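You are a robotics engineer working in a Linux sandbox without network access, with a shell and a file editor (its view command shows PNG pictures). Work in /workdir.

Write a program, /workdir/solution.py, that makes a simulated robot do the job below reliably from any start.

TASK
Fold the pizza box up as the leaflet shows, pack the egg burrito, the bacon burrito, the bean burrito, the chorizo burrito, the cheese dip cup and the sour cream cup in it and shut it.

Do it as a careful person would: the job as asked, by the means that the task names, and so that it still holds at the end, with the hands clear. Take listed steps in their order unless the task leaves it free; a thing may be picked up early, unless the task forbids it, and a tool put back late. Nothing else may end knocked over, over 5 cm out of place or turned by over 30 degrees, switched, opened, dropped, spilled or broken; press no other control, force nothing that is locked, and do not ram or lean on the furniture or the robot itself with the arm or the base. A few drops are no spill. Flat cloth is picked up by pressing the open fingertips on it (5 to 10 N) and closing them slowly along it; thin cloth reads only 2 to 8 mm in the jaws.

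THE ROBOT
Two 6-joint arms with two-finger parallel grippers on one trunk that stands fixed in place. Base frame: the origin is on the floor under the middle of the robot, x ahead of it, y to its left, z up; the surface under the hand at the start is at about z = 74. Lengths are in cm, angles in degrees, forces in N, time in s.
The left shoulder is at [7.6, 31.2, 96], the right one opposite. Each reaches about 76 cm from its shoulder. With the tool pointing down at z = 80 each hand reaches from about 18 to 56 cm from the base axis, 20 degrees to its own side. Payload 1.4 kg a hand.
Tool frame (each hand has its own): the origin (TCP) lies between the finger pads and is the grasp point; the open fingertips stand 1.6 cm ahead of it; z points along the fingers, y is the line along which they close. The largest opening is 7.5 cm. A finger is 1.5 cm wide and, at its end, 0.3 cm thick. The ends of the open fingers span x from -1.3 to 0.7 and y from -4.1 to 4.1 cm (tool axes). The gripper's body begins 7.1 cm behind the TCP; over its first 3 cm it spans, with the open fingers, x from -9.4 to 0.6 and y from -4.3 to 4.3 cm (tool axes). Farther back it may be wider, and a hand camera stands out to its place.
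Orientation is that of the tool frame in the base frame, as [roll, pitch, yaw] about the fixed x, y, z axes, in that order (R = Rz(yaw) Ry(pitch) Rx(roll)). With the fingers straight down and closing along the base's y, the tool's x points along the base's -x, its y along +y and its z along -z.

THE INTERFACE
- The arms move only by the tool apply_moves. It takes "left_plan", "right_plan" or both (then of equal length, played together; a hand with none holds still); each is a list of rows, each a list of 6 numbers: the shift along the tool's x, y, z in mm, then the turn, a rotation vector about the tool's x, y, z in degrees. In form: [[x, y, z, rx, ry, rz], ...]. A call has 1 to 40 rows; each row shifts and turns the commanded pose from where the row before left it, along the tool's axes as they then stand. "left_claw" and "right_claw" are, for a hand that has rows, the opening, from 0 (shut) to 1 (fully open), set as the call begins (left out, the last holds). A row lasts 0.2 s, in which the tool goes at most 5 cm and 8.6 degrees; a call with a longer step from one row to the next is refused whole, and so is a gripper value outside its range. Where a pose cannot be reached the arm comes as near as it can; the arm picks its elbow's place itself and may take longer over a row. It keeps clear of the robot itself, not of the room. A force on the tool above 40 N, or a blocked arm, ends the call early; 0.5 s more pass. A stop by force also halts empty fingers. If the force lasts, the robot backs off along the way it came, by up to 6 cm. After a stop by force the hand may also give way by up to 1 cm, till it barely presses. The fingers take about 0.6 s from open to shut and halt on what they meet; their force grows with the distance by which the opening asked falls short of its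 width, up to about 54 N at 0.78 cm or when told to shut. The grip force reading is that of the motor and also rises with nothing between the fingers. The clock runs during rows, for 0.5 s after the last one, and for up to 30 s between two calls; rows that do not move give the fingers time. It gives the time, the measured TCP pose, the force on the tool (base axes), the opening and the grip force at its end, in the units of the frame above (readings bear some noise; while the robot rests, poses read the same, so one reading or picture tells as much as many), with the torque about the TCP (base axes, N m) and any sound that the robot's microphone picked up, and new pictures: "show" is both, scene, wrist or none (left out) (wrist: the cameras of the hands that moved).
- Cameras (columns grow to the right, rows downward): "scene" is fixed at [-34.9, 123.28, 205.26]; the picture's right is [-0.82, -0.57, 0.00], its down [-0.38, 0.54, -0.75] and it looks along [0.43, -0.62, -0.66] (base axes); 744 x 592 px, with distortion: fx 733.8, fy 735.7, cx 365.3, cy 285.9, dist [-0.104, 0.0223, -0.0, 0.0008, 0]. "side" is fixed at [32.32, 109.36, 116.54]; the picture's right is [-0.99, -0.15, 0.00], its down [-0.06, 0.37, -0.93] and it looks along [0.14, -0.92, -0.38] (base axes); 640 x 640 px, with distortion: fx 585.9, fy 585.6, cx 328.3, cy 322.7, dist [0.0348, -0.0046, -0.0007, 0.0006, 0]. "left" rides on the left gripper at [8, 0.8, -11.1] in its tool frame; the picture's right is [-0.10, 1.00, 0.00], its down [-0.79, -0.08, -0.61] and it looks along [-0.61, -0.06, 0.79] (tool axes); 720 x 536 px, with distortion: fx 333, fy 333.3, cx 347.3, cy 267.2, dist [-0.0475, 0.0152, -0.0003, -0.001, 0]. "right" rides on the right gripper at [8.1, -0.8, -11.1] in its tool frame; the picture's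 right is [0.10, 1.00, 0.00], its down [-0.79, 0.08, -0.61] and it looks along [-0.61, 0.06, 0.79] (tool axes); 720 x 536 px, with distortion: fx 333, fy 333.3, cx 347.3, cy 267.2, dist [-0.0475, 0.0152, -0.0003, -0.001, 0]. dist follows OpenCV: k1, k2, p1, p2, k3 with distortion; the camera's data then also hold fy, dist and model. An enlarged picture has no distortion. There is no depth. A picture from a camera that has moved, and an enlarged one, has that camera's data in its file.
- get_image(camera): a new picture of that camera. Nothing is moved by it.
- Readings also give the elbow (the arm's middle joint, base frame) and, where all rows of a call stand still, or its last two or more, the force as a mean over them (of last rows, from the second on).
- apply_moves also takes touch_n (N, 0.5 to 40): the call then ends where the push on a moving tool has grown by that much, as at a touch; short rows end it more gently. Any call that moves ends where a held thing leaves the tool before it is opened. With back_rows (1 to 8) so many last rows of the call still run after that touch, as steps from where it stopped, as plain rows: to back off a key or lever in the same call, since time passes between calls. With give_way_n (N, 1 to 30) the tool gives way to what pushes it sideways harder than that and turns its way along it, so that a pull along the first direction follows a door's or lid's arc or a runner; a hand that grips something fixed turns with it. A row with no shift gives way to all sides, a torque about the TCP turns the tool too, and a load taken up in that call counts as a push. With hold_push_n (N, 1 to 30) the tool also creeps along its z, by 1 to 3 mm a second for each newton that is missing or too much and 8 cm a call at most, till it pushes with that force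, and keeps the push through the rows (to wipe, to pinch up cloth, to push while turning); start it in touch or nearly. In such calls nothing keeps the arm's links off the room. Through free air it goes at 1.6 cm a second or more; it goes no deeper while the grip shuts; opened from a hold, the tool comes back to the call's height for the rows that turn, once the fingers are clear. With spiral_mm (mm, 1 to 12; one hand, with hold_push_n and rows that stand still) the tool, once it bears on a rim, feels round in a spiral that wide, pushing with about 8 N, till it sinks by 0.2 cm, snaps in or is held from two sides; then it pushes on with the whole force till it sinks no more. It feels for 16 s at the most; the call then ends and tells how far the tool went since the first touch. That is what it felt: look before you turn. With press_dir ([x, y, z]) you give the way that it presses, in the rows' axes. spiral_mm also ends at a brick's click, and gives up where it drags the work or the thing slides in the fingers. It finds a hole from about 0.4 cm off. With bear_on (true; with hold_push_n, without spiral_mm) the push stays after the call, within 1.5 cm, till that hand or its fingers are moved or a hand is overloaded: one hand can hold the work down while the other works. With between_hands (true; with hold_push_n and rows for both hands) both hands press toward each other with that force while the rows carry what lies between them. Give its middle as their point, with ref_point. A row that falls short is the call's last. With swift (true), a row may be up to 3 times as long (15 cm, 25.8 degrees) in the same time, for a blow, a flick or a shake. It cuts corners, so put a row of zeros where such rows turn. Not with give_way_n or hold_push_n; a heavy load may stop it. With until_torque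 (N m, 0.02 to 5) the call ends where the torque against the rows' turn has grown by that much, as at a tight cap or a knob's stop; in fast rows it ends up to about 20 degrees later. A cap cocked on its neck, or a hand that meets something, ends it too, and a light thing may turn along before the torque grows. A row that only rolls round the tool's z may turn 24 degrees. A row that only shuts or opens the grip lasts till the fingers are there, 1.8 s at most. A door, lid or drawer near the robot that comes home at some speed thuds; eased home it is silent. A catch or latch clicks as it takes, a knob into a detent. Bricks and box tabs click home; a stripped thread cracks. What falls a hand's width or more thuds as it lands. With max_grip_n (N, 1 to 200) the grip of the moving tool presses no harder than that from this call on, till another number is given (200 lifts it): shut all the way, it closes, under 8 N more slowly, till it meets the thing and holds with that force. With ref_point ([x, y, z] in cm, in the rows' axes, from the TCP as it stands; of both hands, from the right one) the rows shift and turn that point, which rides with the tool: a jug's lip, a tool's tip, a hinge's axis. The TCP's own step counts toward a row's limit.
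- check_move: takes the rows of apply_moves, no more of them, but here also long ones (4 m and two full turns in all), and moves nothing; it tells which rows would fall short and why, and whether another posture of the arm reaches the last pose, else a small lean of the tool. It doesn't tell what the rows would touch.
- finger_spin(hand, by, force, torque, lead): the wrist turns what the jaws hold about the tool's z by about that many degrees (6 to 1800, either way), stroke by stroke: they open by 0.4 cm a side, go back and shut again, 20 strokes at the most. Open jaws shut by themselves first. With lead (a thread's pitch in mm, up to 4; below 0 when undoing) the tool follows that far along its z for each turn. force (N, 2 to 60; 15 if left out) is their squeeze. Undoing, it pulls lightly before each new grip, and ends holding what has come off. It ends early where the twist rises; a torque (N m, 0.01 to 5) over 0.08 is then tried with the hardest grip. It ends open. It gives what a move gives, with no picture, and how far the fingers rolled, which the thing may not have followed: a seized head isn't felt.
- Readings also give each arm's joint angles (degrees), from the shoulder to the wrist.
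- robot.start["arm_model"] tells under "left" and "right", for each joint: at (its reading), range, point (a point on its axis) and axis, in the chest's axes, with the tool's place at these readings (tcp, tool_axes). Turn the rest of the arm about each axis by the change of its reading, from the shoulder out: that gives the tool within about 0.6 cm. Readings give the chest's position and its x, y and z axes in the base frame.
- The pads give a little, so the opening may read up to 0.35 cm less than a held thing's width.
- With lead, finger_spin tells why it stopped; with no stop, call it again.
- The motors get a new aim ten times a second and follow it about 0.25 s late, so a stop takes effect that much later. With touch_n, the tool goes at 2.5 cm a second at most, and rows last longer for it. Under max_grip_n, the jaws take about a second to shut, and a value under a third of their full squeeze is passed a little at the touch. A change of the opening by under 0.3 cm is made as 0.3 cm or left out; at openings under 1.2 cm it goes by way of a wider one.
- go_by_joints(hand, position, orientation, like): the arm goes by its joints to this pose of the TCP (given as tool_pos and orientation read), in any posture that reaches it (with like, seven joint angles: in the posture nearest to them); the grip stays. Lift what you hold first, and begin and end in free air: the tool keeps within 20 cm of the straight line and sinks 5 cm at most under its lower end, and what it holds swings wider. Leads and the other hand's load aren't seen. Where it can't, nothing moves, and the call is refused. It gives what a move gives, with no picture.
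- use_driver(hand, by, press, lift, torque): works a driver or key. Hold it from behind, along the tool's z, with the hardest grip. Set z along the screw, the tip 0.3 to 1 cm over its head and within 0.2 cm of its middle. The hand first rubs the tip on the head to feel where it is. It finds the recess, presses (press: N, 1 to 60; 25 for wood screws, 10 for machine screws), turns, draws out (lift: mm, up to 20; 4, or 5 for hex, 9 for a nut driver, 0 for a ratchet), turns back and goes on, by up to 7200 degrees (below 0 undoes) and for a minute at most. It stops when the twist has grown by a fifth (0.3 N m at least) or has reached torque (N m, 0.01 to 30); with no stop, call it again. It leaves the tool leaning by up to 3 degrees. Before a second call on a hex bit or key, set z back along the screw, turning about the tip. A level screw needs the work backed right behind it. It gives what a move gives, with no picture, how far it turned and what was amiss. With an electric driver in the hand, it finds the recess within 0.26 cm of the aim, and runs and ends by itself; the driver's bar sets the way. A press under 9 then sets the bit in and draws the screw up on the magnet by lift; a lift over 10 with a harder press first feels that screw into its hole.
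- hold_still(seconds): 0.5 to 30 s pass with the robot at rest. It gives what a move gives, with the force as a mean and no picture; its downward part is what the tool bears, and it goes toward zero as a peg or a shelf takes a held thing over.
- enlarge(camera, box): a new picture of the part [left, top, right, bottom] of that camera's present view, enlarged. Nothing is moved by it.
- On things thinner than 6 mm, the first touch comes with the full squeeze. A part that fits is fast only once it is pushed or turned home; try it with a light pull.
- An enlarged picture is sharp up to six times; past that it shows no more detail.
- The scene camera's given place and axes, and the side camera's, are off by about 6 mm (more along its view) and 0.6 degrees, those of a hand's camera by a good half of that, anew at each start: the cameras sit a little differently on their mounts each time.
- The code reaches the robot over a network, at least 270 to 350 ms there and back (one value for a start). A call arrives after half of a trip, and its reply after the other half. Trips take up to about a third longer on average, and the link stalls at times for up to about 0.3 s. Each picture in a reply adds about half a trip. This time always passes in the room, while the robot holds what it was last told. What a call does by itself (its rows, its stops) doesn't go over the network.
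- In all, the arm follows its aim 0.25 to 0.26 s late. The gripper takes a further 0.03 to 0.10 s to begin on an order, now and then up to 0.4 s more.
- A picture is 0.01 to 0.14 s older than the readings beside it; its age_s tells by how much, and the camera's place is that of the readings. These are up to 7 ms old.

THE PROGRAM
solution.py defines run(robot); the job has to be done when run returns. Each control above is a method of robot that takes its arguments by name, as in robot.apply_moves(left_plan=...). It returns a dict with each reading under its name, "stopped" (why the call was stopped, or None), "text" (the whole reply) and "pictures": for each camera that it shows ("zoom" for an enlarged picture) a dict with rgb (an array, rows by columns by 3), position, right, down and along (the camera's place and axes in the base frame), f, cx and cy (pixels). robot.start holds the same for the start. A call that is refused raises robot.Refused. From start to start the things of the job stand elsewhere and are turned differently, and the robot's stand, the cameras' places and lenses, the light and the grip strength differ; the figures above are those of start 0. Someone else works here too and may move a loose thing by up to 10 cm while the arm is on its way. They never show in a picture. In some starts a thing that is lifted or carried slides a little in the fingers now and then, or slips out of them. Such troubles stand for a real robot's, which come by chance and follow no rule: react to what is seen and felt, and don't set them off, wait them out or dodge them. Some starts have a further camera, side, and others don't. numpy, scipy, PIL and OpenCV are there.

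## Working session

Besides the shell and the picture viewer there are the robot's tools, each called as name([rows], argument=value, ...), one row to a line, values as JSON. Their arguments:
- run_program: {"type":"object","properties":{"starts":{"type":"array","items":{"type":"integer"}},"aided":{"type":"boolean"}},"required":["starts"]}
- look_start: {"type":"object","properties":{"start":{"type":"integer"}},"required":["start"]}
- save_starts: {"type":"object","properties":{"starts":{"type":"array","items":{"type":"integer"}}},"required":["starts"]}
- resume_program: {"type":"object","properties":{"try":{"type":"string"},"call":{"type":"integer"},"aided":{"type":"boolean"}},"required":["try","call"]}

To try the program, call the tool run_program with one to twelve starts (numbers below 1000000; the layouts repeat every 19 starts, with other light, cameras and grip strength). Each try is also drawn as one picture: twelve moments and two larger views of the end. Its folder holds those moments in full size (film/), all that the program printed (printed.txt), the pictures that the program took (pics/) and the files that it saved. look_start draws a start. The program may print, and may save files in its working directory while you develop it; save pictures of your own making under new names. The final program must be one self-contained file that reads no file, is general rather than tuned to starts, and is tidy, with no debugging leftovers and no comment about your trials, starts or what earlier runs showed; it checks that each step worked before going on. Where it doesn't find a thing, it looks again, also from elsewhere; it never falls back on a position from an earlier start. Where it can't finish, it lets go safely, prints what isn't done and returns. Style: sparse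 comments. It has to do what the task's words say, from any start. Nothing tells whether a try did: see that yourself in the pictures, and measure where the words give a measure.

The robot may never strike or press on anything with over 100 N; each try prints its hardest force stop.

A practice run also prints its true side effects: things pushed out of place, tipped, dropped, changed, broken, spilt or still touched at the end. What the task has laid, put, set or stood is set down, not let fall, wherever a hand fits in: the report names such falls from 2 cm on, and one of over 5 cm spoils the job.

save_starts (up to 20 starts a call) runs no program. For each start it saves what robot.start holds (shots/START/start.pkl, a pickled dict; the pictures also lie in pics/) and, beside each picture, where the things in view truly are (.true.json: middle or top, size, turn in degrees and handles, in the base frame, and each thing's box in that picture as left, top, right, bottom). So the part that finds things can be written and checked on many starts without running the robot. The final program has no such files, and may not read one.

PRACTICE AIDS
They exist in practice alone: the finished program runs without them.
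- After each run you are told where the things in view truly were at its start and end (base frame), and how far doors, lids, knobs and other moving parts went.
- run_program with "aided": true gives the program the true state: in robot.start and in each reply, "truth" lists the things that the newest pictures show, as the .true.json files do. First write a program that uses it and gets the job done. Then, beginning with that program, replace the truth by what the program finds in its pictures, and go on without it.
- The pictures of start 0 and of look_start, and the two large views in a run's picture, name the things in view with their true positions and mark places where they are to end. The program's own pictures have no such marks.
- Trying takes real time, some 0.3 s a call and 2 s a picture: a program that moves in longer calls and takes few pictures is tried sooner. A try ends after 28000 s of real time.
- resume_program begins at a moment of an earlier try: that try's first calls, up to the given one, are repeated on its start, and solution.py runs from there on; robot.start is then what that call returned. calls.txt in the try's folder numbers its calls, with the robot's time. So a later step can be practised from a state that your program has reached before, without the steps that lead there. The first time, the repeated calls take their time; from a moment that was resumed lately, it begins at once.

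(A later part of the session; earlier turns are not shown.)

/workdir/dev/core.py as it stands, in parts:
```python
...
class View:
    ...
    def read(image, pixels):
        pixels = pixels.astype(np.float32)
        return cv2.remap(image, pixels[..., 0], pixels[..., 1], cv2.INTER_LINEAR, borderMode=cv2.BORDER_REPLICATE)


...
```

```bash
cd /workdir && cat dev/src/5_eyes.py
```

```text
# ---------------------------------------------------------------- looking

# High poses of the left hand for a look round: x, y, z, lean and where it points to.
LOOKOUTS = ((29, 28, 98, 5, -35), (33, 12, 99, 12, -15), (32, 24, 100, 38, -10), (34, 44, 100, 24, 0), (28, 46, 98, 0, 20))
GROUND = np.column_stack(grid(range(0, 90), range(-80, 80), [TABLE])).reshape(90, 160, 3)


def merit(fits):
    return sum(fit.agree - fit.disagree for fit in fits)


def near_edge(bare):
    """The line along which the table begins, from a map of where it was seen."""
    y = np.arange(-55, 56)
    first = (bare[:-2] & bare[1:-1] & bare[2:])[:, y + 80].argmax(0) - .5
    lines = np.column_stack(grid(np.linspace(-.15, .15, 31), np.arange(5, 35, .5)))
    beyond = first - lines[:, :1] * y - lines[:, 1:]
    return lines[(np.maximum(1.2 - abs(beyond), 0) - .3 * (beyond > 1.2)).sum(1).argmax()]


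def in_sight(cameras, points):
    """How well each hand camera sees each point; the fingers hide part of the picture's lower half."""
    local = at(inverse(cameras)[:, None], points)
    across, down = np.moveaxis(local[..., :2] / np.maximum(local[..., 2:], 1), -1, 0)
    return ((abs(across) < 1) & (down > -.76)) * np.where(down < -.15, 1, .4 * (down < .3))


class Eyes(Cell):
    """Finding the things, and keeping the model of the box true."""

    def view(self, arm):
        view = View(self.robot.get_image(camera=arm.name)['pictures'][arm.name], arm)
        arm.mount = view.mount
        for each in self.arms:
            view.hide(*each.balls(each.joints(each.pose)[0], each.opening))
        return view

    def watch(self, arm, point, distance, heading=None):
        """A view from a hand that points at the point."""
        R, lean = stances((0, 12, 24, 36, 48))
        farther = np.array([0, 5, 11.])[:, None]
        ways = touch(point, R, UP * (distance + farther[..., None])).reshape(-1, 1, 4, 4)
        if heading is None:
            steep = unit(pos(ways @ arm.mount) - point)[..., 2].reshape(len(farther), -1)
            cost = norm(rotvec(rot(arm.pose).T @ R)) * .004 + 6 * (1 - steep)
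        else:
            cost = 2 - 2 * R[:, :, 0] @ turn(UP, heading)[:, 0]
        self.travel(arm, ways[self.pick_way(arm, ways, (lean * .03 + farther * .15 + cost).ravel(), opening=7.5, free=0), 0], 7.5)
        return self.view(arm)

    def look_round(self, aside=0.):
        views = []
        for arm in self.arms:
            self.park(self.other(arm))
            for x, y, z, lean, toward in LOOKOUTS:
                goal = pose((x, y * arm.side, z), upright(180 + toward * arm.side + aside, lean, toward * arm.side + aside))
                if self.room(arm, goal[None], 7.5, free=0)[0] > 0:
                    self.travel(arm, goal, 7.5)
                    views.append(self.view(arm))
        return views

    def tune(self, views):
        """Calibrate both arms on views of the flat blank. Tells whether most of the views agree afterwards."""
        for arm in self.arms:
            shifts = [shift for shift in (mount_shift(view) for view in views if view.arm is arm) if shift is not None]
            arm.shift = np.median(shifts, 0) if shifts else arm.shift
        spread = np.concatenate([[3, 3, 3, 1.5, 1.5, 1], np.zeros(6 + len(NAMES))])
        for first in (0, 2, 4):
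            state = np.concatenate([np.zeros(6), self.place, self.angles])
            fits = [(view, fit_box(view, state, spread, (40, 28, 20, 14, 10, 7, 5, 3.5, 2.5, 2, 1.6)[first:])) for view in views]
            fits = [(view, fit) for view, fit in fits if fit.agree > 60 and fit.disagree < .25 * fit.agree]
            self.place = calibrate(self.arms, fits, self.place)
            for view in views:
                view.locate()
        errors = [[norm(fit.state[3:6]) for view, fit in fits if view.arm is arm] for arm in self.arms]
        return all(len(error) > 1 and np.percentile(error, 75) < 1.1 for error in errors)

    def explore(self):
        """Find the blank, the leaflet and the food, and calibrate the arms."""
        for aside in (0, 20, -20):
            views = self.look_round(aside)
            for arm in self.arms:
                table = np.hstack([view.sample(GROUND[28:72, 28:140].reshape(-1, 3)) for view in views if view.arm is arm])
                table = table[:2, table[2] > -.45]
                arm.white[:2] += np.median(table[:, table[0] < np.percentile(table[0], 10) + .15], 1)
            start = np.concatenate([place_of((40, 0, 0)), self.angles])
            self.place = cover_box(views, start, np.concatenate([[4, 5, 0, 0, 0, 10], self.angles * 0]), self.random)[:6]
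            self.tune(views)
            foot, sketches = find_leaflet(views)
            if sketches < 5:
                continue
            self.leaflet = flat(*foot) @ LEAFLET @ pose(U * 15.5), np.array([15.5, 21.3, .3])
            for arm, along in ((self.right, (-15, 12)), (self.left, (33, 12))):
                for u, v, heading in ((-12, along[0], 140), (12, along[0], 90), (12, along[1], 220), (-12, along[1], 270)):
                    views.append(self.watch(arm, at(self.box, (u, v, 0)), 11, heading * arm.side))
                self.park(arm)
            if self.tune(views):
                break
        else:
            raise Failed('the blank and the leaflet could not be made out')
        self.leaflet = flat(*find_leaflet(views)[0]) @ LEAFLET @ pose(U * 15.5), self.leaflet[1]
        self.items = {name: self.guesses(views, name)[0] for name in SIZES}
        warmth, _, light, _ = np.stack([view.sample(GROUND) for view in views], 1)
        self.bare = np.where(np.isfinite(light), np.where((light > -.55) & (warmth > -.09), 1, -1), 0).sum(0) > 0
        self.edge = near_edge(self.bare)
        for name in SIZES:
            self.seek(name, views)

    def guesses(self, views, name):
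        """Where the views show the thing, the likeliest spot first."""
        found, guesses = [find_item(view, name, (47, 0), (35, 70), self.leaflet) for view in views], []
        for spot, _ in sorted(found, key=lambda one: -one[1] * sum(like ** 4 for other, like in found if norm((other - one[0])[:2]) < 3)):
            if all(norm((spot - other)[:2]) > 4 for other in guesses):
                guesses.append(spot)
        return guesses[:3]

    def confirm(self, name, guess, least=.55):
        arm = self.left if guess[1] > 5 else self.right
        if self.other(arm).side * pos(self.other(arm).pose)[1] < 30:
            self.park(self.other(arm))
        for distance in (13, 18):
            spot, like = find_item(self.watch(arm, (*guess[:2], TABLE + 2), distance), name, guess, 13, self.leaflet)
            if like > least:
                self.items[name] = spot
                if norm((spot - guess)[:2]) < 4:
                    return True
                guess = spot
        return False

    def seek(self, name, views=()):
        """Find a thing by a close look: where it was last seen, else wherever a look round shows it."""
        if name in self.items and self.confirm(name, self.items[name]):
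            return
        for aside, least in ((0, .55), (20, .48), (-20, .4)):
            views = views or self.look_round(aside)
            if any(self.confirm(name, guess, least) for guess in self.guesses(views, name)):
                return
            views = ()
        raise Failed(f'the {name} could not be found')

    def spread(self, loose=()):
        """How far the box's place and angles may be from what is thought."""
        stirred = (self.angles > 4) | np.isin(NAMES, EARS) & (max(map(self.angle, SIDES)) > 80)
        held = [*self.firm, *(('back', 'lid') if abs(self.place[3]) > 1 else ())]
        angles = np.where(np.isin(NAMES, loose), 15, 3 * stirred) * ~np.isin(NAMES, held)
        return np.array([1, 1, 0, 0, 0, 2, *angles], float)

    def match(self, views, start, spread):
        state, spread = np.concatenate([np.zeros(6), start]), np.concatenate([[.5, .5, .5, .25, .25, .25], spread])
        return [fit_box(view, state, spread) for view in views]

    def adopt(self, view, fits):
        """Take the box's place and angles from the fits, and the arm's error from that of the last view."""
        free = 6 + np.flatnonzero(np.diag(fits[0].doubt)[6:])
        weights = [np.linalg.inv(fit.doubt[np.ix_(free, free)]) for fit in fits]
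        state = fits[-1].state.copy()
        state[free] = np.linalg.solve(sum(weights), sum(weight @ fit.state[free] for weight, fit in zip(weights, fits)))
        self.place, self.angles = state[PLACE], np.maximum(state[ANGLES], LEAST)
        view.arm.bias = rot(view.tool) @ state[3:6]

    def aim(self, arm, way, panel='base'):
        """Look from the start of a way, and fit the way to where the panel is seen."""
        view, before, start = self.view(arm), self.frame(panel), np.concatenate([self.place, self.angles])
        fits = self.match([view], start, self.spread())
        if fits[0].disagree > .35 * fits[0].agree + 10:
            others = self.match([view], cover_box([view], start, self.spread(), self.random), self.spread())
            fits = others if merit(others) > max(merit(fits), 0) + 30 else fits
        if fits[0].agree > 20 and merit(fits) > 0:
            self.adopt(view, fits)
        moved = self.frame(panel) @ inverse(before) @ way
        if norm(pos(moved) - pos(way)).max() > 3 + min(self.misses, 2) * .5:
            raise Failed('the box has moved')
        return moved

    def telling(self, cameras, panel):
        """The share of the panel that each camera would see against the table, were its fold not as thought."""
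        i = NAMES.index(panel)
        otherwise = np.where(np.isin(NAMES, panel), 60 * (self.angles[i] < 20), self.angles)
        frames = self.box @ panel_frames(np.array([self.angles, otherwise]))
        shares = 0
        for one, other in (frames, frames[::-1]):
            points = at(one[i], CORNERS[i, :4] * .75 + CORNERS[i, :4].mean(0) * .25)
            depths = card_depth(other, (points - pos(cameras)[:, None]).reshape(-1, 3), np.repeat(pos(cameras), 4, 0))
            shares = shares + (np.isinf(depths).reshape(-1, 4) * in_sight(cameras, points)).mean(1) / 2
        return shares

    def overlook(self, arm, panels, earlier):
        """A view that takes in the base and the panels, from another side than the earlier ones."""
        corners = at((self.box @ panel_frames(self.angles))[:, None], CORNERS[:, :4])
        points = corners[np.isin(NAMES, ['base', *(panels or SIDES)])].reshape(-1, 3)
        R, lean = stances((0, 12, 24, 36, 48))
        far = np.array([26, 32, 38, 46.])[:, None, None]
        ways = touch(points.mean(0), R, (8 - .3 * far) * U + (far - 11) * UP).reshape(-1, 4, 4)
        cameras = np.array([*(view.camera() for view in earlier), *(ways @ arm.mount)])
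        cost = 14 * (1 - in_sight(cameras, points).mean(1))
        for panel in panels:
            shares = self.telling(cameras, panel)
            cost -= 16 / len(panels) * np.minimum(shares + shares[:len(earlier)].sum() / 2, .3)
        for camera in cameras[:len(earlier)]:
            cost += np.maximum(3 - norm(pos(cameras) - pos(camera)) / 8, 0)
        cost = cost[len(earlier):] + np.tile(lean * .02 + norm(rotvec(rot(arm.pose).T @ R)) * .004, len(far))
        self.travel(arm, ways[self.pick_way(arm, ways[:, None], cost - cost.min(), opening=7.5, free=0)], 7.5)
        return self.view(arm)

    def inspect(self, arm, *panels):
        """Gauge the box, and above all these panels, from two sides or more."""
        views = []
        for count in (2, 3, 4):
            while len(views) < count:
                views.append(self.overlook(arm, panels, views))
            spread = self.spread(panels if count == 2 else [name for name, angle in zip(NAMES, self.angles) if angle > 4 or name in panels])
            start = cover_box(views, np.concatenate([self.place, self.angles]), spread * (count - 1), self.random)
            for _ in range(2):
                fits = self.match(views, start, np.minimum(spread, 8))
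                self.adopt(views[-1], fits)
                start = np.concatenate([self.place, self.angles])
            if merit(fits) > max(60, (1.05 - .1 * count) * sum(fit.agree for fit in fits)):
                return
```

```bash
cd /workdir && cp dev/core.py solution.py && cp dev/core.py dev/final_091.py && python3 -c "import ast;ast.parse(open('solution.py').read())"
```

```text
(no output)
```

run_program(starts=[1997,2005,3002,3005,3008,3011,3014,3016,3017,3018,3019,3020])

```text
start 1997: the program ran to its end; ended at 1989 s after 770 calls; force stops 0; side effects: none; picture: runs/091_start1997/film.png
truly, at the start (base frame, cm): pizza box middle [39.3, 10.1, 74.1], turned 10.0 degrees; egg burrito middle [40.4, -35.8, 75.8], turned -17.0 degrees; pizza box inside top [39.2, 10.2, 74.3], turned 10.0 degrees; bacon burrito middle [45.0, -22.4, 75.8], turned -94.0 degrees; bean burrito middle [63.4, -6.7, 75.8], turned 169.0 degrees; chorizo burrito middle [72.7, -18.7, 75.8], turned -62.0 degrees; cheese dip cup middle [61.8, 46.1, 75.7], turned -45.0 degrees; sour cream cup middle [51.1, 52.0, 75.7], turned 108.0 degrees; pizza box lid flap middle [32.3, 48.2, 74.1], turned to 0.0 degrees (shut 90.0, open 0.0); pizza box left lid wing middle [22.8, 34.2, 74.1], turned to 0.0 degrees (shut 90.0, open 0.0); pizza box lid middle [34.5, 36.0, 74.1], turned to 0.0 degrees (shut 90.0, open 0.0); pizza box right lid wing middle [46.2, 38.5, 74.1], turned to 0.0 degrees (shut 90.0, open 0.0); pizza box left back ear middle [24.2, 20.8, 74.1], turned to 0.0 degrees (shut 90.0, open 0.0); pizza box back wall middle [36.8, 23.3, 74.1], turned to -0.0 degrees (shut 90.0, open 0.0); pizza box right back ear middle [49.6, 25.4, 74.1], turned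 to 0.0 degrees (shut 90.0, open 0.0); pizza box inner wall middle [42.8, -9.2, 74.1], turned to 0.0 degrees (shut 90.0, open 0.0)
truly, at the end (base frame, cm): pizza box middle [38.2, -10.7, 74.1], turned 1.0 degrees; egg burrito middle [35.3, -2.9, 76.1], turned 0.0 degrees; pizza box inside top [38.2, -10.5, 74.3], turned 1.0 degrees; bacon burrito middle [35.4, -7.4, 76.1], turned -1.0 degrees; bean burrito middle [35.5, -12.0, 76.1], turned -2.0 degrees; chorizo burrito middle [34.3, -17.0, 76.4], turned -179.0 degrees; cheese dip cup middle [43.9, -4.6, 76.0], turned -136.0 degrees; sour cream cup middle [44.7, -12.7, 76.0], turned 107.0 degrees; pizza box left front ear middle [31.1, -21.1, 76.9], turned to 89.6 degrees (shut 90.0, open 0.0); pizza box wall top middle [38.3, -21.1, 79.7], turned to 88.0 degrees (shut 90.0, open 0.0); pizza box front wall middle [38.3, -21.4, 76.9], turned to 89.5 degrees (shut 90.0, open 0.0); pizza box inner wall middle [38.3, -20.7, 77.0], turned to 92.4 degrees (shut 90.0, open 0.0); pizza box lid flap middle [38.3, -20.3, 76.7], turned to 84.5 degrees (shut 90.0, open 0.0); pizza box right front ear middle [45.6, -21.0, 76.9], turned to 89.6 degrees (shut 90.0, open 0.0); pizza box left side middle [28.0, -10.8, 76.9], turned to 89.6 degrees (shut 90.0, open 0.0); pizza box left lid wing middle [28.4, -10.4, 77.1], turned to 88.1 degrees (shut 90.0, open 0.0)
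truly, parts that move: pizza box lid flap turns from 90 (shut) to 0 (open) degrees: 0 at the start, 0 to 115.6 on the way, 84.5 at the end; pizza box left lid wing turns from 90 (shut) to 0 (open) degrees: 0 at the start, 0 to 164 on the way, 88.1 at the end; pizza box lid turns from 90 (shut) to 0 (open) degrees: 0 at the start, -3.9 to 94 on the way, 94 at the end; pizza box right lid wing turns from 90 (shut) to 0 (open) degrees: 0 at the start, 0 to 169.3 on the way, 88.3 at the end; pizza box left back ear turns from 90 (shut) to 0 (open) degrees: 0 at the start, -15.8 to 167.5 on the way, 89.5 at the end; pizza box back wall turns from 90 (shut) to 0 (open) degrees: -0 at the start, -1.6 to 90.4 on the way, 87.8 at the end; pizza box right back ear turns from 90 (shut) to 0 (open) degrees: 0 at the start, -12.1 to 165.4 on the way, 89.5 at the end; pizza box inner wall turns from 90 (shut) to 0 (open) degrees: 0 at the start, 0 to 120.2 on the way, 92.4 at the end
packing the egg burrito: the egg burrito has moved
packing the bacon burrito: the bacon burrito did not get to its place
packing the chorizo burrito: the chorizo burrito did not get to its place

start 2005: the program ran to its end; ended at 1718 s after 675 calls; force stops 0; side effects: none; picture: runs/091_start2005/film.png
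truly, at the start (base frame, cm): pizza box middle [39.1, -0.7, 74.1], turned 25.0 degrees; egg burrito middle [30.6, -44.4, 75.8], turned -110.0 degrees; pizza box inside top [39.0, -0.6, 74.3], turned 25.0 degrees; bacon burrito middle [26.3, -29.7, 75.8], turned 110.0 degrees; bean burrito middle [58.6, -35.5, 75.8], turned 59.0 degrees; chorizo burrito middle [43.3, -40.5, 75.8], turned 118.0 degrees; cheese dip cup middle [61.8, 28.2, 75.7], turned -179.0 degrees; sour cream cup middle [72.3, 32.2, 75.7], turned -144.0 degrees; pizza box lid flap middle [22.6, 34.4, 74.1], turned to 0.0 degrees (shut 90.0, open 0.0); pizza box right lid wing middle [38.5, 28.5, 74.1], turned to 0.0 degrees (shut 90.0, open 0.0); pizza box lid middle [27.9, 23.1, 74.1], turned to 0.0 degrees (shut 90.0, open 0.0); pizza box left lid wing middle [17.0, 18.4, 74.1], turned to 0.0 degrees (shut 90.0, open 0.0); pizza box right back ear middle [45.2, 16.7, 74.1], turned to 0.0 degrees (shut 90.0, open 0.0); pizza box back wall middle [33.4, 11.4, 74.1], turned to -0.0 degrees (shut 90.0, open 0.0); pizza box left back ear middle [21.8, 5.8, 74.1], turned to 0.0 degrees (shut 90.0, open 0.0); pizza box left front ear middle [33.1, -18.2, 74.1], turned to -0.0 degrees (shut 90.0, open 0.0)
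truly, at the end (base frame, cm): pizza box middle [38.6, -10.3, 74.1], turned 1.0 degrees; egg burrito middle [35.6, -2.4, 76.1], turned -180.0 degrees; pizza box inside top [38.6, -10.1, 74.3], turned 1.0 degrees; bacon burrito middle [35.7, -6.8, 76.1], turned 1.0 degrees; bean burrito middle [35.2, -11.0, 76.1], turned -179.0 degrees; chorizo burrito middle [35.5, -16.5, 76.1], turned -180.0 degrees; cheese dip cup middle [44.1, -4.2, 76.0], turned -179.0 degrees; sour cream cup middle [44.2, -11.1, 76.0], turned 171.0 degrees; pizza box left front ear middle [31.6, -20.7, 76.9], turned to 89.6 degrees (shut 90.0, open 0.0); pizza box wall top middle [38.8, -20.6, 79.7], turned to 87.9 degrees (shut 90.0, open 0.0); pizza box front wall middle [38.8, -21.0, 76.9], turned to 89.5 degrees (shut 90.0, open 0.0); pizza box inner wall middle [38.8, -20.3, 77.0], turned to 92.6 degrees (shut 90.0, open 0.0); pizza box lid flap middle [38.8, -19.9, 76.7], turned to 84.5 degrees (shut 90.0, open 0.0); pizza box right front ear middle [46.1, -20.5, 76.9], turned to 89.6 degrees (shut 90.0, open 0.0); pizza box left side middle [28.5, -10.5, 76.9], turned to 89.6 degrees (shut 90.0, open 0.0); pizza box left lid wing middle [29.1, -10.1, 77.1], turned to 93.7 degrees (shut 90.0, open 0.0)
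truly, parts that move: pizza box lid flap turns from 90 (shut) to 0 (open) degrees: 0 at the start, 0 to 107.6 on the way, 84.5 at the end; pizza box right lid wing turns from 90 (shut) to 0 (open) degrees: 0 at the start, 0 to 171.1 on the way, 89.2 at the end; pizza box lid turns from 90 (shut) to 0 (open) degrees: 0 at the start, -2.8 to 94 on the way, 94 at the end; pizza box left lid wing turns from 90 (shut) to 0 (open) degrees: 0 at the start, 0 to 166.4 on the way, 93.7 at the end; pizza box right back ear turns from 90 (shut) to 0 (open) degrees: 0 at the start, -12.3 to 167.1 on the way, 90.5 at the end; pizza box back wall turns from 90 (shut) to 0 (open) degrees: -0 at the start, -0.8 to 90.4 on the way, 87.9 at the end; pizza box left back ear turns from 90 (shut) to 0 (open) degrees: 0 at the start, -16 to 168.4 on the way, 90.3 at the end; pizza box left front ear turns from 90 (shut) to 0 (open) degrees: -0 at the start, -16 to 147.7 on the way, 89.6 at the end

start 3002: the program ran to its end; ended at 1926 s after 753 calls; force stops 1, the hardest at 40 N; side effects: none; picture: runs/091_start3002/film.png
truly, at the start (base frame, cm): pizza box middle [45.6, 11.3, 74.1], turned 0.0 degrees; egg burrito middle [49.9, -29.0, 75.8], turned -33.0 degrees; pizza box inside top [45.6, 11.4, 74.3], turned 0.0 degrees; bacon burrito middle [32.6, -22.5, 75.8], turned 73.0 degrees; bean burrito middle [68.9, -12.2, 75.8], turned -152.0 degrees; chorizo burrito middle [71.0, -28.6, 75.8], turned 102.0 degrees; cheese dip cup middle [69.0, 49.9, 75.7], turned 141.0 degrees; sour cream cup middle [44.1, 62.6, 75.7], turned -166.0 degrees; pizza box left lid wing middle [33.6, 37.9, 74.1], turned to 0.0 degrees (shut 90.0, open 0.0); pizza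 box lid flap middle [45.4, 50.1, 74.1], turned to 0.0 degrees (shut 90.0, open 0.0); pizza box lid middle [45.5, 37.6, 74.1], turned to 0.0 degrees (shut 90.0, open 0.0); pizza box left back ear middle [32.6, 24.5, 74.1], turned to 0.0 degrees (shut 90.0, open 0.0); pizza box back wall middle [45.5, 24.7, 74.1], turned to -0.0 degrees (shut 90.0, open 0.0); peg tin middle [43.0, -84.0, 76.2], turned -90.0 degrees; pizza box right lid wing middle [57.4, 38.0, 74.1], turned to 0.0 degrees (shut 90.0, open 0.0); red peg middle [54.0, -85.0, 74.8], turned -86.0 degrees
truly, at the end (base frame, cm): pizza box middle [39.1, -11.7, 74.1], turned 0.0 degrees; egg burrito middle [36.2, -3.7, 76.1], turned 0.0 degrees; pizza box inside top [39.1, -11.5, 74.3], turned 0.0 degrees; bacon burrito middle [36.2, -8.2, 76.1], turned 178.0 degrees; bean burrito middle [36.7, -12.5, 76.1], turned 178.0 degrees; chorizo burrito middle [35.3, -17.9, 76.3], turned 0.0 degrees; cheese dip cup middle [44.8, -5.4, 76.0], turned -130.0 degrees; sour cream cup middle [44.9, -12.7, 76.0], turned -166.0 degrees; pizza box left front ear middle [31.9, -22.1, 76.9], turned to 89.6 degrees (shut 90.0, open 0.0); pizza box wall top middle [39.2, -22.1, 79.7], turned to 85.2 degrees (shut 90.0, open 0.0); pizza box front wall middle [39.2, -22.4, 76.9], turned to 89.6 degrees (shut 90.0, open 0.0); pizza box inner wall middle [39.2, -21.7, 77.0], turned to 95.2 degrees (shut 90.0, open 0.0); pizza box lid flap middle [39.2, -21.3, 76.7], turned to 84.5 degrees (shut 90.0, open 0.0); pizza box right front ear middle [46.4, -22.0, 76.9], turned to 89.6 degrees (shut 90.0, open 0.0); pizza box left side middle [29.0, -11.7, 76.9], turned to 89.6 degrees (shut 90.0, open 0.0); pizza box left lid wing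 middle [29.4, -11.3, 77.1], turned to 88.6 degrees (shut 90.0, open 0.0)
truly, parts that move: pizza box left lid wing turns from 90 (shut) to 0 (open) degrees: 0 at the start, 0 to 150.5 on the way, 88.6 at the end; pizza box lid flap turns from 90 (shut) to 0 (open) degrees: 0 at the start, -0.2 to 104.5 on the way, 84.5 at the end; pizza box lid turns from 90 (shut) to 0 (open) degrees: 0 at the start, -3 to 94 on the way, 94 at the end; pizza box left back ear turns from 90 (shut) to 0 (open) degrees: 0 at the start, -14.8 to 166.6 on the way, 89.6 at the end; pizza box back wall turns from 90 (shut) to 0 (open) degrees: -0 at the start, -0.8 to 90.4 on the way, 87.8 at the end; pizza box right lid wing turns from 90 (shut) to 0 (open) degrees: 0 at the start, 0 to 172 on the way, 89.6 at the end; pizza box left side turns from 90 (shut) to 0 (open) degrees: 0 at the start, 0 to 141.9 on the way, 89.6 at the end; pizza box right back ear turns from 90 (shut) to 0 (open) degrees: 0 at the start, -11.4 to 165.3 on the way, 89.5 at the end

start 3005: the program ran to its end; ended at 1844 s after 678 calls; force stops 0; side effects: none; picture: runs/091_start3005/film.png
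truly, at the start (base frame, cm): pizza box middle [37.5, -8.5, 74.1], turned -2.0 degrees; egg burrito middle [23.7, -48.9, 75.8], turned 69.0 degrees; pizza box inside top [37.5, -8.3, 74.3], turned -2.0 degrees; bacon burrito middle [33.8, -44.9, 75.8], turned -94.0 degrees; bean burrito middle [40.6, -39.4, 75.8], turned -94.0 degrees; chorizo burrito middle [55.8, -41.3, 75.8], turned 90.0 degrees; cheese dip cup middle [50.5, 36.0, 75.7], turned -174.0 degrees; sour cream cup middle [40.5, 38.2, 75.7], turned 90.0 degrees; pizza box lid flap middle [38.7, 30.3, 74.1], turned to 0.0 degrees (shut 90.0, open 0.0); pizza box left lid wing middle [26.4, 18.6, 74.1], turned to 0.0 degrees (shut 90.0, open 0.0); pizza box lid middle [38.3, 17.9, 74.1], turned to 0.0 degrees (shut 90.0, open 0.0); pizza box inner wall middle [36.9, -28.0, 74.2], turned to -0.0 degrees (shut 90.0, open 0.0); pizza box right lid wing middle [50.2, 17.9, 74.1], turned to 0.0 degrees (shut 90.0, open 0.0); pizza box left front ear middle [24.2, -21.3, 74.1], turned to 0.0 degrees (shut 90.0, open 0.0); pizza box wall top middle [37.0, -25.0, 74.2], turned to -0.0 degrees (shut 90.0, open 0.0); pizza box front wall middle [37.1, -21.9, 74.2], turned to 0.0 degrees (shut 90.0, open 0.0)
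truly, at the end (base frame, cm): pizza box middle [38.3, -11.8, 74.1], turned 1.0 degrees; egg burrito middle [35.3, -3.9, 76.1], turned -178.0 degrees; pizza box inside top [38.3, -11.7, 74.3], turned 1.0 degrees; bacon burrito middle [34.7, -8.3, 76.1], turned 0.0 degrees; bean burrito middle [35.2, -12.6, 76.1], turned -180.0 degrees; chorizo burrito middle [35.1, -17.8, 76.1], turned 0.0 degrees; cheese dip cup middle [44.0, -5.9, 76.0], turned -82.0 degrees; sour cream cup middle [44.8, -13.8, 76.0], turned 92.0 degrees; pizza box left front ear middle [31.2, -22.3, 76.9], turned to 89.6 degrees (shut 90.0, open 0.0); pizza box wall top middle [38.4, -22.2, 79.7], turned to 90.2 degrees (shut 90.0, open 0.0); pizza box front wall middle [38.4, -22.5, 76.9], turned to 89.5 degrees (shut 90.0, open 0.0); pizza box inner wall middle [38.4, -21.9, 76.9], turned to 90.1 degrees (shut 90.0, open 0.0); pizza box lid flap middle [38.4, -21.4, 76.7], turned to 84.7 degrees (shut 90.0, open 0.0); pizza box right front ear middle [45.6, -22.1, 76.9], turned to 89.6 degrees (shut 90.0, open 0.0); pizza box left side middle [28.1, -12.0, 76.9], turned to 89.6 degrees (shut 90.0, open 0.0); pizza box left lid wing middle [28.6, -11.6, 77.1], turned to 91.9 degrees (shut 90.0, open 0.0)
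truly, parts that move: pizza box lid flap turns from 90 (shut) to 0 (open) degrees: 0 at the start, 0 to 115.7 on the way, 84.7 at the end; pizza box left lid wing turns from 90 (shut) to 0 (open) degrees: 0 at the start, 0 to 169.7 on the way, 91.9 at the end; pizza box lid turns from 90 (shut) to 0 (open) degrees: 0 at the start, -3.1 to 94 on the way, 94 at the end; pizza box inner wall turns from 90 (shut) to 0 (open) degrees: -0 at the start, -0 to 120.9 on the way, 90.1 at the end; pizza box right lid wing turns from 90 (shut) to 0 (open) degrees: 0 at the start, 0 to 172 on the way, 90.5 at the end; pizza box left front ear turns from 90 (shut) to 0 (open) degrees: 0 at the start, -14.5 to 147.5 on the way, 89.6 at the end; pizza box wall top turns from 90 (shut) to 0 (open) degrees: -0 at the start, -0 to 90.4 on the way, 90.2 at the end; pizza box front wall turns from 90 (shut) to 0 (open) degrees: 0 at the start, 0 to 93.5 on the way, 89.5 at the end

start 3008: the program ran to its end; ended at 1953 s after 732 calls; force stops 2, the hardest at 40 N; side effects: none; picture: runs/091_start3008/film.png
truly, at the start (base frame, cm): pizza box middle [29.0, -8.0, 74.1], turned 7.0 degrees; egg burrito middle [17.5, -52.7, 75.8], turned -59.0 degrees; pizza box inside top [29.0, -7.8, 74.3], turned 7.0 degrees; bacon burrito middle [26.5, -43.6, 75.8], turned -90.0 degrees; bean burrito middle [35.0, -46.8, 75.8], turned -120.0 degrees; chorizo burrito middle [50.9, -46.5, 75.8], turned 148.0 degrees; cheese dip cup middle [54.8, 23.5, 75.7], turned 149.0 degrees; sour cream cup middle [50.7, 36.2, 75.7], turned 74.0 degrees; pizza box lid flap middle [24.6, 30.6, 74.1], turned to 0.0 degrees (shut 90.0, open 0.0); pizza box inner wall middle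 [31.2, -27.4, 74.1], turned to -0.0 degrees (shut 90.0, open 0.0); pizza box wall top middle [30.9, -24.4, 74.1], turned to -0.0 degrees (shut 90.0, open 0.0); pizza box right lid wing middle [37.8, 19.9, 74.1], turned to 0.0 degrees (shut 90.0, open 0.0); pizza box lid middle [26.0, 18.2, 74.1], turned to 0.0 degrees (shut 90.0, open 0.0); pizza box front wall middle [30.5, -21.3, 74.1], turned to -0.0 degrees (shut 90.0, open 0.0); pizza box left front ear middle [17.7, -22.6, 74.1], turned to -0.0 degrees (shut 90.0, open 0.0); pizza box left lid wing middle [14.1, 17.2, 74.1], turned to 0.0 degrees (shut 90.0, open 0.0)
truly, at the end (base frame, cm): pizza box middle [35.7, -8.1, 74.1], turned -5.0 degrees; egg burrito middle [33.5, 0.0, 76.1], turned -6.0 degrees; pizza box inside top [35.7, -7.9, 74.3], turned -5.0 degrees; bacon burrito middle [32.8, -4.5, 76.1], turned -5.0 degrees; bean burrito middle [32.5, -8.7, 76.1], turned 175.0 degrees; chorizo burrito middle [32.3, -14.1, 76.1], turned 175.0 degrees; cheese dip cup middle [41.7, -2.7, 76.0], turned -127.0 degrees; sour cream cup middle [41.3, -9.5, 76.0], turned 160.0 degrees; pizza box wall top middle [34.8, -18.4, 79.7], turned to 88.7 degrees (shut 90.0, open 0.0); pizza box left front ear middle [27.6, -17.7, 76.9], turned to 89.6 degrees (shut 90.0, open 0.0); pizza box front wall middle [34.8, -18.7, 76.9], turned to 89.5 degrees (shut 90.0, open 0.0); pizza box inner wall middle [34.8, -18.1, 77.0], turned to 91.8 degrees (shut 90.0, open 0.0); pizza box lid flap middle [34.9, -17.6, 76.7], turned to 84.4 degrees (shut 90.0, open 0.0); pizza box right front ear middle [42.0, -19.0, 76.9], turned to 89.6 degrees (shut 90.0, open 0.0); pizza box lid middle [35.8, -7.4, 79.3], turned to 94.0 degrees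 (shut 90.0, open 0.0); pizza box left side middle [25.6, -7.2, 76.9], turned to 89.6 degrees (shut 90.0, open 0.0)
truly, parts that move: pizza box lid flap turns from 90 (shut) to 0 (open) degrees: 0 at the start, 0 to 115.9 on the way, 84.4 at the end; pizza box inner wall turns from 90 (shut) to 0 (open) degrees: -0 at the start, -0 to 122.6 on the way, 91.8 at the end; pizza box wall top turns from 90 (shut) to 0 (open) degrees: -0 at the start, -0 to 88.7 on the way, 88.7 at the end; pizza box right lid wing turns from 90 (shut) to 0 (open) degrees: 0 at the start, 0 to 163 on the way, 88.1 at the end; pizza box lid turns from 90 (shut) to 0 (open) degrees: 0 at the start, -3.3 to 94 on the way, 94 at the end; pizza box front wall turns from 90 (shut) to 0 (open) degrees: -0 at the start, -0.2 to 93.8 on the way, 89.5 at the end; pizza box left front ear turns from 90 (shut) to 0 (open) degrees: -0 at the start, -14.7 to 148.3 on the way, 89.6 at the end; pizza box left lid wing turns from 90 (shut) to 0 (open) degrees: 0 at the start, 0 to 154 on the way, 91.3 at the end
shutting the box: a stop made both hands give way

start 3011: the program ran to its end; ended at 2038 s after 787 calls; force stops 1, the hardest at 40 N; side effects: none; picture: runs/091_start3011/film.png
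truly, at the start (base frame, cm): pizza box middle [40.2, 9.0, 74.1], turned 7.0 degrees; egg burrito middle [34.5, -23.3, 75.8], turned 88.0 degrees; pizza box inside top [40.2, 9.2, 74.3], turned 7.0 degrees; bacon burrito middle [40.3, -34.7, 75.8], turned -174.0 degrees; bean burrito middle [53.6, -25.6, 75.8], turned -83.0 degrees; chorizo burrito middle [66.8, -27.0, 75.8], turned 76.0 degrees; cheese dip cup middle [55.1, 55.4, 75.7], turned -165.0 degrees; sour cream cup middle [65.9, 39.5, 75.7], turned 2.0 degrees; pizza box left front ear middle [29.0, -5.7, 74.1], turned to -0.0 degrees (shut 90.0, open 0.0); pizza box inner wall middle [42.6, -10.4, 74.1], turned to -0.0 degrees (shut 90.0, open 0.0); pizza box wall top middle [42.2, -7.4, 74.1], turned to -0.0 degrees (shut 90.0, open 0.0); pizza box front wall middle [41.9, -4.3, 74.1], turned to -0.0 degrees (shut 90.0, open 0.0); pizza box lid flap middle [35.5, 47.5, 74.1], turned to 0.0 degrees (shut 90.0, open 0.0); pizza box left lid wing middle [25.2, 34.1, 74.1], turned to 0.0 degrees (shut 90.0, open 0.0); pizza box left side middle [27.4, 7.5, 74.1], turned to 0.0 degrees (shut 90.0, open 0.0); pizza box lid middle [37.0, 35.2, 74.1], turned to 0.0 degrees (shut 90.0, open 0.0)
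truly, at the end (base frame, cm): pizza box middle [37.9, -11.1, 74.1], turned 0.0 degrees; egg burrito middle [35.1, -3.3, 76.1], turned 1.0 degrees; pizza box inside top [37.9, -10.9, 74.3], turned 0.0 degrees; bacon burrito middle [35.4, -7.8, 76.1], turned 179.0 degrees; bean burrito middle [34.7, -12.2, 76.1], turned 0.0 degrees; chorizo burrito middle [35.2, -16.5, 76.1], turned 0.0 degrees; cheese dip cup middle [43.2, -5.0, 76.0], turned -168.0 degrees; sour cream cup middle [43.8, -13.8, 76.0], turned -87.0 degrees; pizza box left front ear middle [30.6, -21.4, 76.9], turned to 89.6 degrees (shut 90.0, open 0.0); pizza box wall top middle [37.9, -21.5, 79.6], turned to 92.0 degrees (shut 90.0, open 0.0); pizza box front wall middle [37.9, -21.8, 76.9], turned to 89.5 degrees (shut 90.0, open 0.0); pizza box inner wall middle [37.9, -21.1, 76.9], turned to 88.3 degrees (shut 90.0, open 0.0); pizza box lid flap middle [37.9, -20.7, 76.7], turned to 84.6 degrees (shut 90.0, open 0.0); pizza box right front ear middle [45.1, -21.5, 76.9], turned to 89.6 degrees (shut 90.0, open 0.0); pizza box left side middle [27.8, -11.0, 76.9], turned to 89.6 degrees (shut 90.0, open 0.0); pizza box left lid wing middle [28.4, -10.6, 77.1], turned to 92.8 degrees (shut 90.0, open 0.0)
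truly, parts that move: pizza box left front ear turns from 90 (shut) to 0 (open) degrees: -0 at the start, -17.1 to 147.6 on the way, 89.6 at the end; pizza box inner wall turns from 90 (shut) to 0 (open) degrees: -0 at the start, -0 to 121.7 on the way, 88.3 at the end; pizza box wall top turns from 90 (shut) to 0 (open) degrees: -0 at the start, -0.1 to 92 on the way, 92 at the end; pizza box front wall turns from 90 (shut) to 0 (open) degrees: -0 at the start, -0 to 93.8 on the way, 89.5 at the end; pizza box lid flap turns from 90 (shut) to 0 (open) degrees: 0 at the start, 0 to 114.9 on the way, 84.6 at the end; pizza box left lid wing turns from 90 (shut) to 0 (open) degrees: 0 at the start, 0 to 156.8 on the way, 92.8 at the end; pizza box left side turns from 90 (shut) to 0 (open) degrees: 0 at the start, 0 to 142.6 on the way, 89.6 at the end; pizza box lid turns from 90 (shut) to 0 (open) degrees: 0 at the start, -2.6 to 94 on the way, 94 at the end

start 3014: the program ran to its end; ended at 2004 s after 786 calls; force stops 1, the hardest at 40 N; side effects: none; picture: runs/091_start3014/film.png
truly, at the start (base frame, cm): pizza box middle [42.4, 4.9, 74.1], turned 25.0 degrees; egg burrito middle [23.3, -27.3, 75.8], turned 67.0 degrees; pizza box inside top [42.3, 5.0, 74.3], turned 25.0 degrees; bacon burrito middle [33.0, -33.0, 75.8], turned -87.0 degrees; bean burrito middle [45.8, -33.4, 75.8], turned -81.0 degrees; chorizo burrito middle [54.0, -26.2, 75.8], turned 93.0 degrees; cheese dip cup middle [59.8, 47.0, 75.7], turned -111.0 degrees; sour cream cup middle [42.2, 47.1, 75.7], turned 170.0 degrees; pizza box lid flap middle [25.8, 39.9, 74.1], turned to 0.0 degrees (shut 90.0, open 0.0); pizza box left front ear middle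 [36.3, -12.6, 74.1], turned to -0.0 degrees (shut 90.0, open 0.0); pizza box left side middle [30.7, -0.6, 74.1], turned to 0.0 degrees (shut 90.0, open 0.0); pizza box right lid wing middle [41.7, 34.1, 74.1], turned to 0.0 degrees (shut 90.0, open 0.0); pizza box front wall middle [48.1, -7.3, 74.1], turned to -0.0 degrees (shut 90.0, open 0.0); pizza box lid middle [31.1, 28.7, 74.1], turned to 0.0 degrees (shut 90.0, open 0.0); pizza box wall top middle [49.4, -10.1, 74.1], turned to -0.0 degrees (shut 90.0, open 0.0); pizza box inner wall middle [50.7, -12.8, 74.1], turned to -0.0 degrees (shut 90.0, open 0.0)
truly, at the end (base frame, cm): pizza box middle [38.9, -11.6, 74.1], turned -1.0 degrees; egg burrito middle [35.8, -3.5, 76.1], turned 0.0 degrees; pizza box inside top [38.9, -11.4, 74.3], turned -1.0 degrees; bacon burrito middle [35.5, -8.0, 76.1], turned -1.0 degrees; bean burrito middle [36.1, -12.3, 76.1], turned -1.0 degrees; chorizo burrito middle [35.4, -17.6, 76.1], turned 179.0 degrees; cheese dip cup middle [44.6, -5.7, 76.0], turned -21.0 degrees; sour cream cup middle [44.8, -13.3, 76.0], turned 172.0 degrees; pizza box left front ear middle [31.5, -21.8, 76.9], turned to 89.6 degrees (shut 90.0, open 0.0); pizza box wall top middle [38.7, -21.9, 79.6], turned to 91.1 degrees (shut 90.0, open 0.0); pizza box front wall middle [38.7, -22.2, 76.9], turned to 89.5 degrees (shut 90.0, open 0.0); pizza box inner wall middle [38.7, -21.6, 76.9], turned to 89.3 degrees (shut 90.0, open 0.0); pizza box lid flap middle [38.7, -21.1, 76.7], turned to 84.5 degrees (shut 90.0, open 0.0); pizza box right front ear middle [45.9, -22.0, 76.9], turned to 89.6 degrees (shut 90.0, open 0.0); pizza box left side middle [28.7, -11.4, 76.9], turned to 89.6 degrees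 (shut 90.0, open 0.0); pizza box left lid wing middle [29.2, -11.0, 77.1], turned to 91.6 degrees (shut 90.0, open 0.0)
truly, parts that move: pizza box lid flap turns from 90 (shut) to 0 (open) degrees: 0 at the start, 0 to 109.9 on the way, 84.5 at the end; pizza box left front ear turns from 90 (shut) to 0 (open) degrees: -0 at the start, -15.8 to 147.9 on the way, 89.6 at the end; pizza box left side turns from 90 (shut) to 0 (open) degrees: 0 at the start, 0 to 142.2 on the way, 89.6 at the end; pizza box right lid wing turns from 90 (shut) to 0 (open) degrees: 0 at the start, 0 to 171.4 on the way, 89.3 at the end; pizza box front wall turns from 90 (shut) to 0 (open) degrees: -0 at the start, -0 to 96.6 on the way, 89.5 at the end; pizza box lid turns from 90 (shut) to 0 (open) degrees: 0 at the start, -3.9 to 94 on the way, 94 at the end; pizza box wall top turns from 90 (shut) to 0 (open) degrees: -0 at the start, -0 to 91.2 on the way, 91.1 at the end; pizza box inner wall turns from 90 (shut) to 0 (open) degrees: -0 at the start, -0 to 122.1 on the way, 89.3 at the end
folding the flap: the box has moved

start 3016: the program ran to its end; ended at 1934 s after 748 calls; force stops 0; side effects: none; picture: runs/091_start3016/film.png
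truly, at the start (base frame, cm): pizza box middle [50.8, -7.8, 74.1], turned 26.0 degrees; egg burrito middle [34.4, -43.5, 75.8], turned 133.0 degrees; pizza box inside top [50.7, -7.6, 74.3], turned 26.0 degrees; bacon burrito middle [41.2, -57.1, 75.8], turned 165.0 degrees; bean burrito middle [48.6, -40.0, 75.8], turned 153.0 degrees; chorizo burrito middle [70.4, -33.8, 75.8], turned -167.0 degrees; cheese dip cup middle [45.6, 42.3, 75.7], turned -151.0 degrees; sour cream cup middle [68.6, 14.1, 75.7], turned -143.0 degrees; pizza box lid flap middle [33.5, 26.9, 74.1], turned to 0.0 degrees (shut 90.0, open 0.0); pizza box left front ear middle [45.1, -25.4, 74.1], turned to -0.0 degrees (shut 90.0, open 0.0); pizza box left side middle [39.2, -13.5, 74.1], turned to 0.0 degrees (shut 90.0, open 0.0); pizza box lid middle [39.0, 15.8, 74.1], turned to 0.0 degrees (shut 90.0, open 0.0); pizza box right lid wing middle [49.5, 21.4, 74.1], turned to 0.0 degrees (shut 90.0, open 0.0); pizza box left lid wing middle [28.2, 10.8, 74.1], turned to 0.0 degrees (shut 90.0, open 0.0); pizza box front wall middle [56.7, -19.8, 74.1], turned to -0.0 degrees (shut 90.0, open 0.0); pizza box wall top middle [58.1, -22.6, 74.1], turned to -0.0 degrees (shut 90.0, open 0.0)
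truly, at the end (base frame, cm): pizza box middle [39.3, -12.7, 74.1], turned -1.0 degrees; egg burrito middle [36.6, -4.6, 76.1], turned 180.0 degrees; pizza box inside top [39.3, -12.5, 74.3], turned -1.0 degrees; bacon burrito middle [36.4, -8.9, 76.1], turned 180.0 degrees; bean burrito middle [36.6, -13.2, 76.1], turned 179.0 degrees; chorizo burrito middle [36.3, -18.1, 76.1], turned 180.0 degrees; cheese dip cup middle [44.8, -6.5, 76.0], turned -61.0 degrees; sour cream cup middle [45.3, -15.1, 76.0], turned 173.0 degrees; pizza box left front ear middle [32.0, -23.0, 76.9], turned to 89.6 degrees (shut 90.0, open 0.0); pizza box wall top middle [39.2, -23.1, 79.6], turned to 92.6 degrees (shut 90.0, open 0.0); pizza box front wall middle [39.2, -23.4, 76.9], turned to 89.5 degrees (shut 90.0, open 0.0); pizza box inner wall middle [39.2, -22.7, 76.9], turned to 87.7 degrees (shut 90.0, open 0.0); pizza box lid flap middle [39.2, -22.3, 76.7], turned to 84.6 degrees (shut 90.0, open 0.0); pizza box right front ear middle [46.4, -23.1, 76.9], turned to 89.6 degrees (shut 90.0, open 0.0); pizza box left side middle [29.1, -12.6, 76.9], turned to 89.6 degrees (shut 90.0, open 0.0); pizza box left lid wing middle [29.7, -12.2, 77.1], turned to 91.9 degrees (shut 90.0, open 0.0)
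truly, parts that move: pizza box lid flap turns from 90 (shut) to 0 (open) degrees: 0 at the start, 0 to 115.5 on the way, 84.6 at the end; pizza box left front ear turns from 90 (shut) to 0 (open) degrees: -0 at the start, -20.1 to 147.6 on the way, 89.6 at the end; pizza box left side turns from 90 (shut) to 0 (open) degrees: 0 at the start, 0 to 143.7 on the way, 89.6 at the end; pizza box lid turns from 90 (shut) to 0 (open) degrees: 0 at the start, -4.8 to 94 on the way, 94 at the end; pizza box right lid wing turns from 90 (shut) to 0 (open) degrees: 0 at the start, 0 to 171.9 on the way, 91.4 at the end; pizza box left lid wing turns from 90 (shut) to 0 (open) degrees: 0 at the start, 0 to 167 on the way, 91.9 at the end; pizza box front wall turns from 90 (shut) to 0 (open) degrees: -0 at the start, -0 to 94.5 on the way, 89.5 at the end; pizza box wall top turns from 90 (shut) to 0 (open) degrees: -0 at the start, -0 to 92.6 on the way, 92.6 at the end

start 3017: the program ran to its end; ended at 2367 s after 883 calls; force stops 0; side effects: none; picture: runs/091_start3017/film.png
truly, at the start (base frame, cm): pizza box middle [40.7, -10.2, 74.1], turned 32.0 degrees; egg burrito middle [63.3, -36.0, 75.8], turned 109.0 degrees; pizza box inside top [40.6, -10.1, 74.3], turned 32.0 degrees; bacon burrito middle [37.7, -46.9, 75.8], turned 18.0 degrees; bean burrito middle [34.7, -36.6, 75.8], turned 15.0 degrees; chorizo burrito middle [54.7, -33.1, 75.8], turned -93.0 degrees; cheese dip cup middle [68.3, 30.1, 75.7], turned -131.0 degrees; sour cream cup middle [54.9, 25.0, 75.7], turned 20.0 degrees; pizza box back wall middle [33.7, 1.2, 74.1], turned to -0.0 degrees (shut 90.0, open 0.0); pizza box lid middle [26.9, 12.2, 74.1], turned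 to 0.0 degrees (shut 90.0, open 0.0); pizza box left lid wing middle [16.6, 6.3, 74.1], turned to 0.0 degrees (shut 90.0, open 0.0); pizza box left back ear middle [22.8, -5.7, 74.1], turned to 0.0 degrees (shut 90.0, open 0.0); pizza box right lid wing middle [36.9, 18.7, 74.1], turned to 0.0 degrees (shut 90.0, open 0.0); pizza box right back ear middle [44.8, 7.8, 74.1], turned to 0.0 degrees (shut 90.0, open 0.0); pizza box lid flap middle [20.4, 22.8, 74.1], turned to 0.0 degrees (shut 90.0, open 0.0); pizza box left side middle [29.7, -17.0, 74.1], turned to 0.0 degrees (shut 90.0, open 0.0)
truly, at the end (base frame, cm): pizza box middle [38.8, -11.6, 74.1], turned -1.0 degrees; egg burrito middle [36.3, -3.7, 76.1], turned 179.0 degrees; pizza box inside top [38.8, -11.5, 74.3], turned -1.0 degrees; bacon burrito middle [35.6, -8.1, 76.1], turned -1.0 degrees; bean burrito middle [35.4, -12.4, 76.1], turned -1.0 degrees; chorizo burrito middle [35.3, -17.8, 76.1], turned 179.0 degrees; cheese dip cup middle [44.9, -5.7, 76.0], turned -175.0 degrees; sour cream cup middle [44.9, -12.9, 76.0], turned 21.0 degrees; pizza box left front ear middle [31.4, -21.9, 76.9], turned to 89.6 degrees (shut 90.0, open 0.0); pizza box wall top middle [38.6, -22.0, 79.6], turned to 92.4 degrees (shut 90.0, open 0.0); pizza box front wall middle [38.6, -22.3, 76.9], turned to 89.5 degrees (shut 90.0, open 0.0); pizza box inner wall middle [38.6, -21.7, 76.9], turned to 88.0 degrees (shut 90.0, open 0.0); pizza box lid flap middle [38.6, -21.2, 76.7], turned to 84.7 degrees (shut 90.0, open 0.0); pizza box right front ear middle [45.9, -22.1, 76.9], turned to 89.6 degrees (shut 90.0, open 0.0); pizza box left side middle [28.6, -11.5, 76.9], turned to 89.7 degrees (shut 90.0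, open 0.0); pizza box left lid wing middle [29.3, -11.1, 77.1], turned to 96.1 degrees (shut 90.0, open 0.0)
truly, parts that move: pizza box back wall turns from 90 (shut) to 0 (open) degrees: -0 at the start, -0.6 to 90.4 on the way, 88 at the end; pizza box lid turns from 90 (shut) to 0 (open) degrees: 0 at the start, -2.2 to 93.9 on the way, 93.9 at the end; pizza box left lid wing turns from 90 (shut) to 0 (open) degrees: 0 at the start, 0 to 166.5 on the way, 96.1 at the end; pizza box left back ear turns from 90 (shut) to 0 (open) degrees: 0 at the start, -14.7 to 169.3 on the way, 89.6 at the end; pizza box right lid wing turns from 90 (shut) to 0 (open) degrees: 0 at the start, 0 to 160.7 on the way, 88.1 at the end; pizza box right back ear turns from 90 (shut) to 0 (open) degrees: 0 at the start, -10.9 to 167.2 on the way, 91.1 at the end; pizza box lid flap turns from 90 (shut) to 0 (open) degrees: 0 at the start, -1 to 112 on the way, 84.7 at the end; pizza box left side turns from 90 (shut) to 0 (open) degrees: 0 at the start, 0 to 141.8 on the way, 89.7 at the end
raising the back wall: the left hand could not reach its aim
raising the back wall: the left hand could not reach its aim
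packing the bean burrito: the bean burrito has moved
packing the cheese dip cup: the cheese dip cup has moved
packing the cheese dip cup: the cheese dip cup has moved

start 3018: the program ran to its end; ended at 1825 s after 688 calls; force stops 1, the hardest at 40 N; side effects: none; picture: runs/091_start3018/film.png
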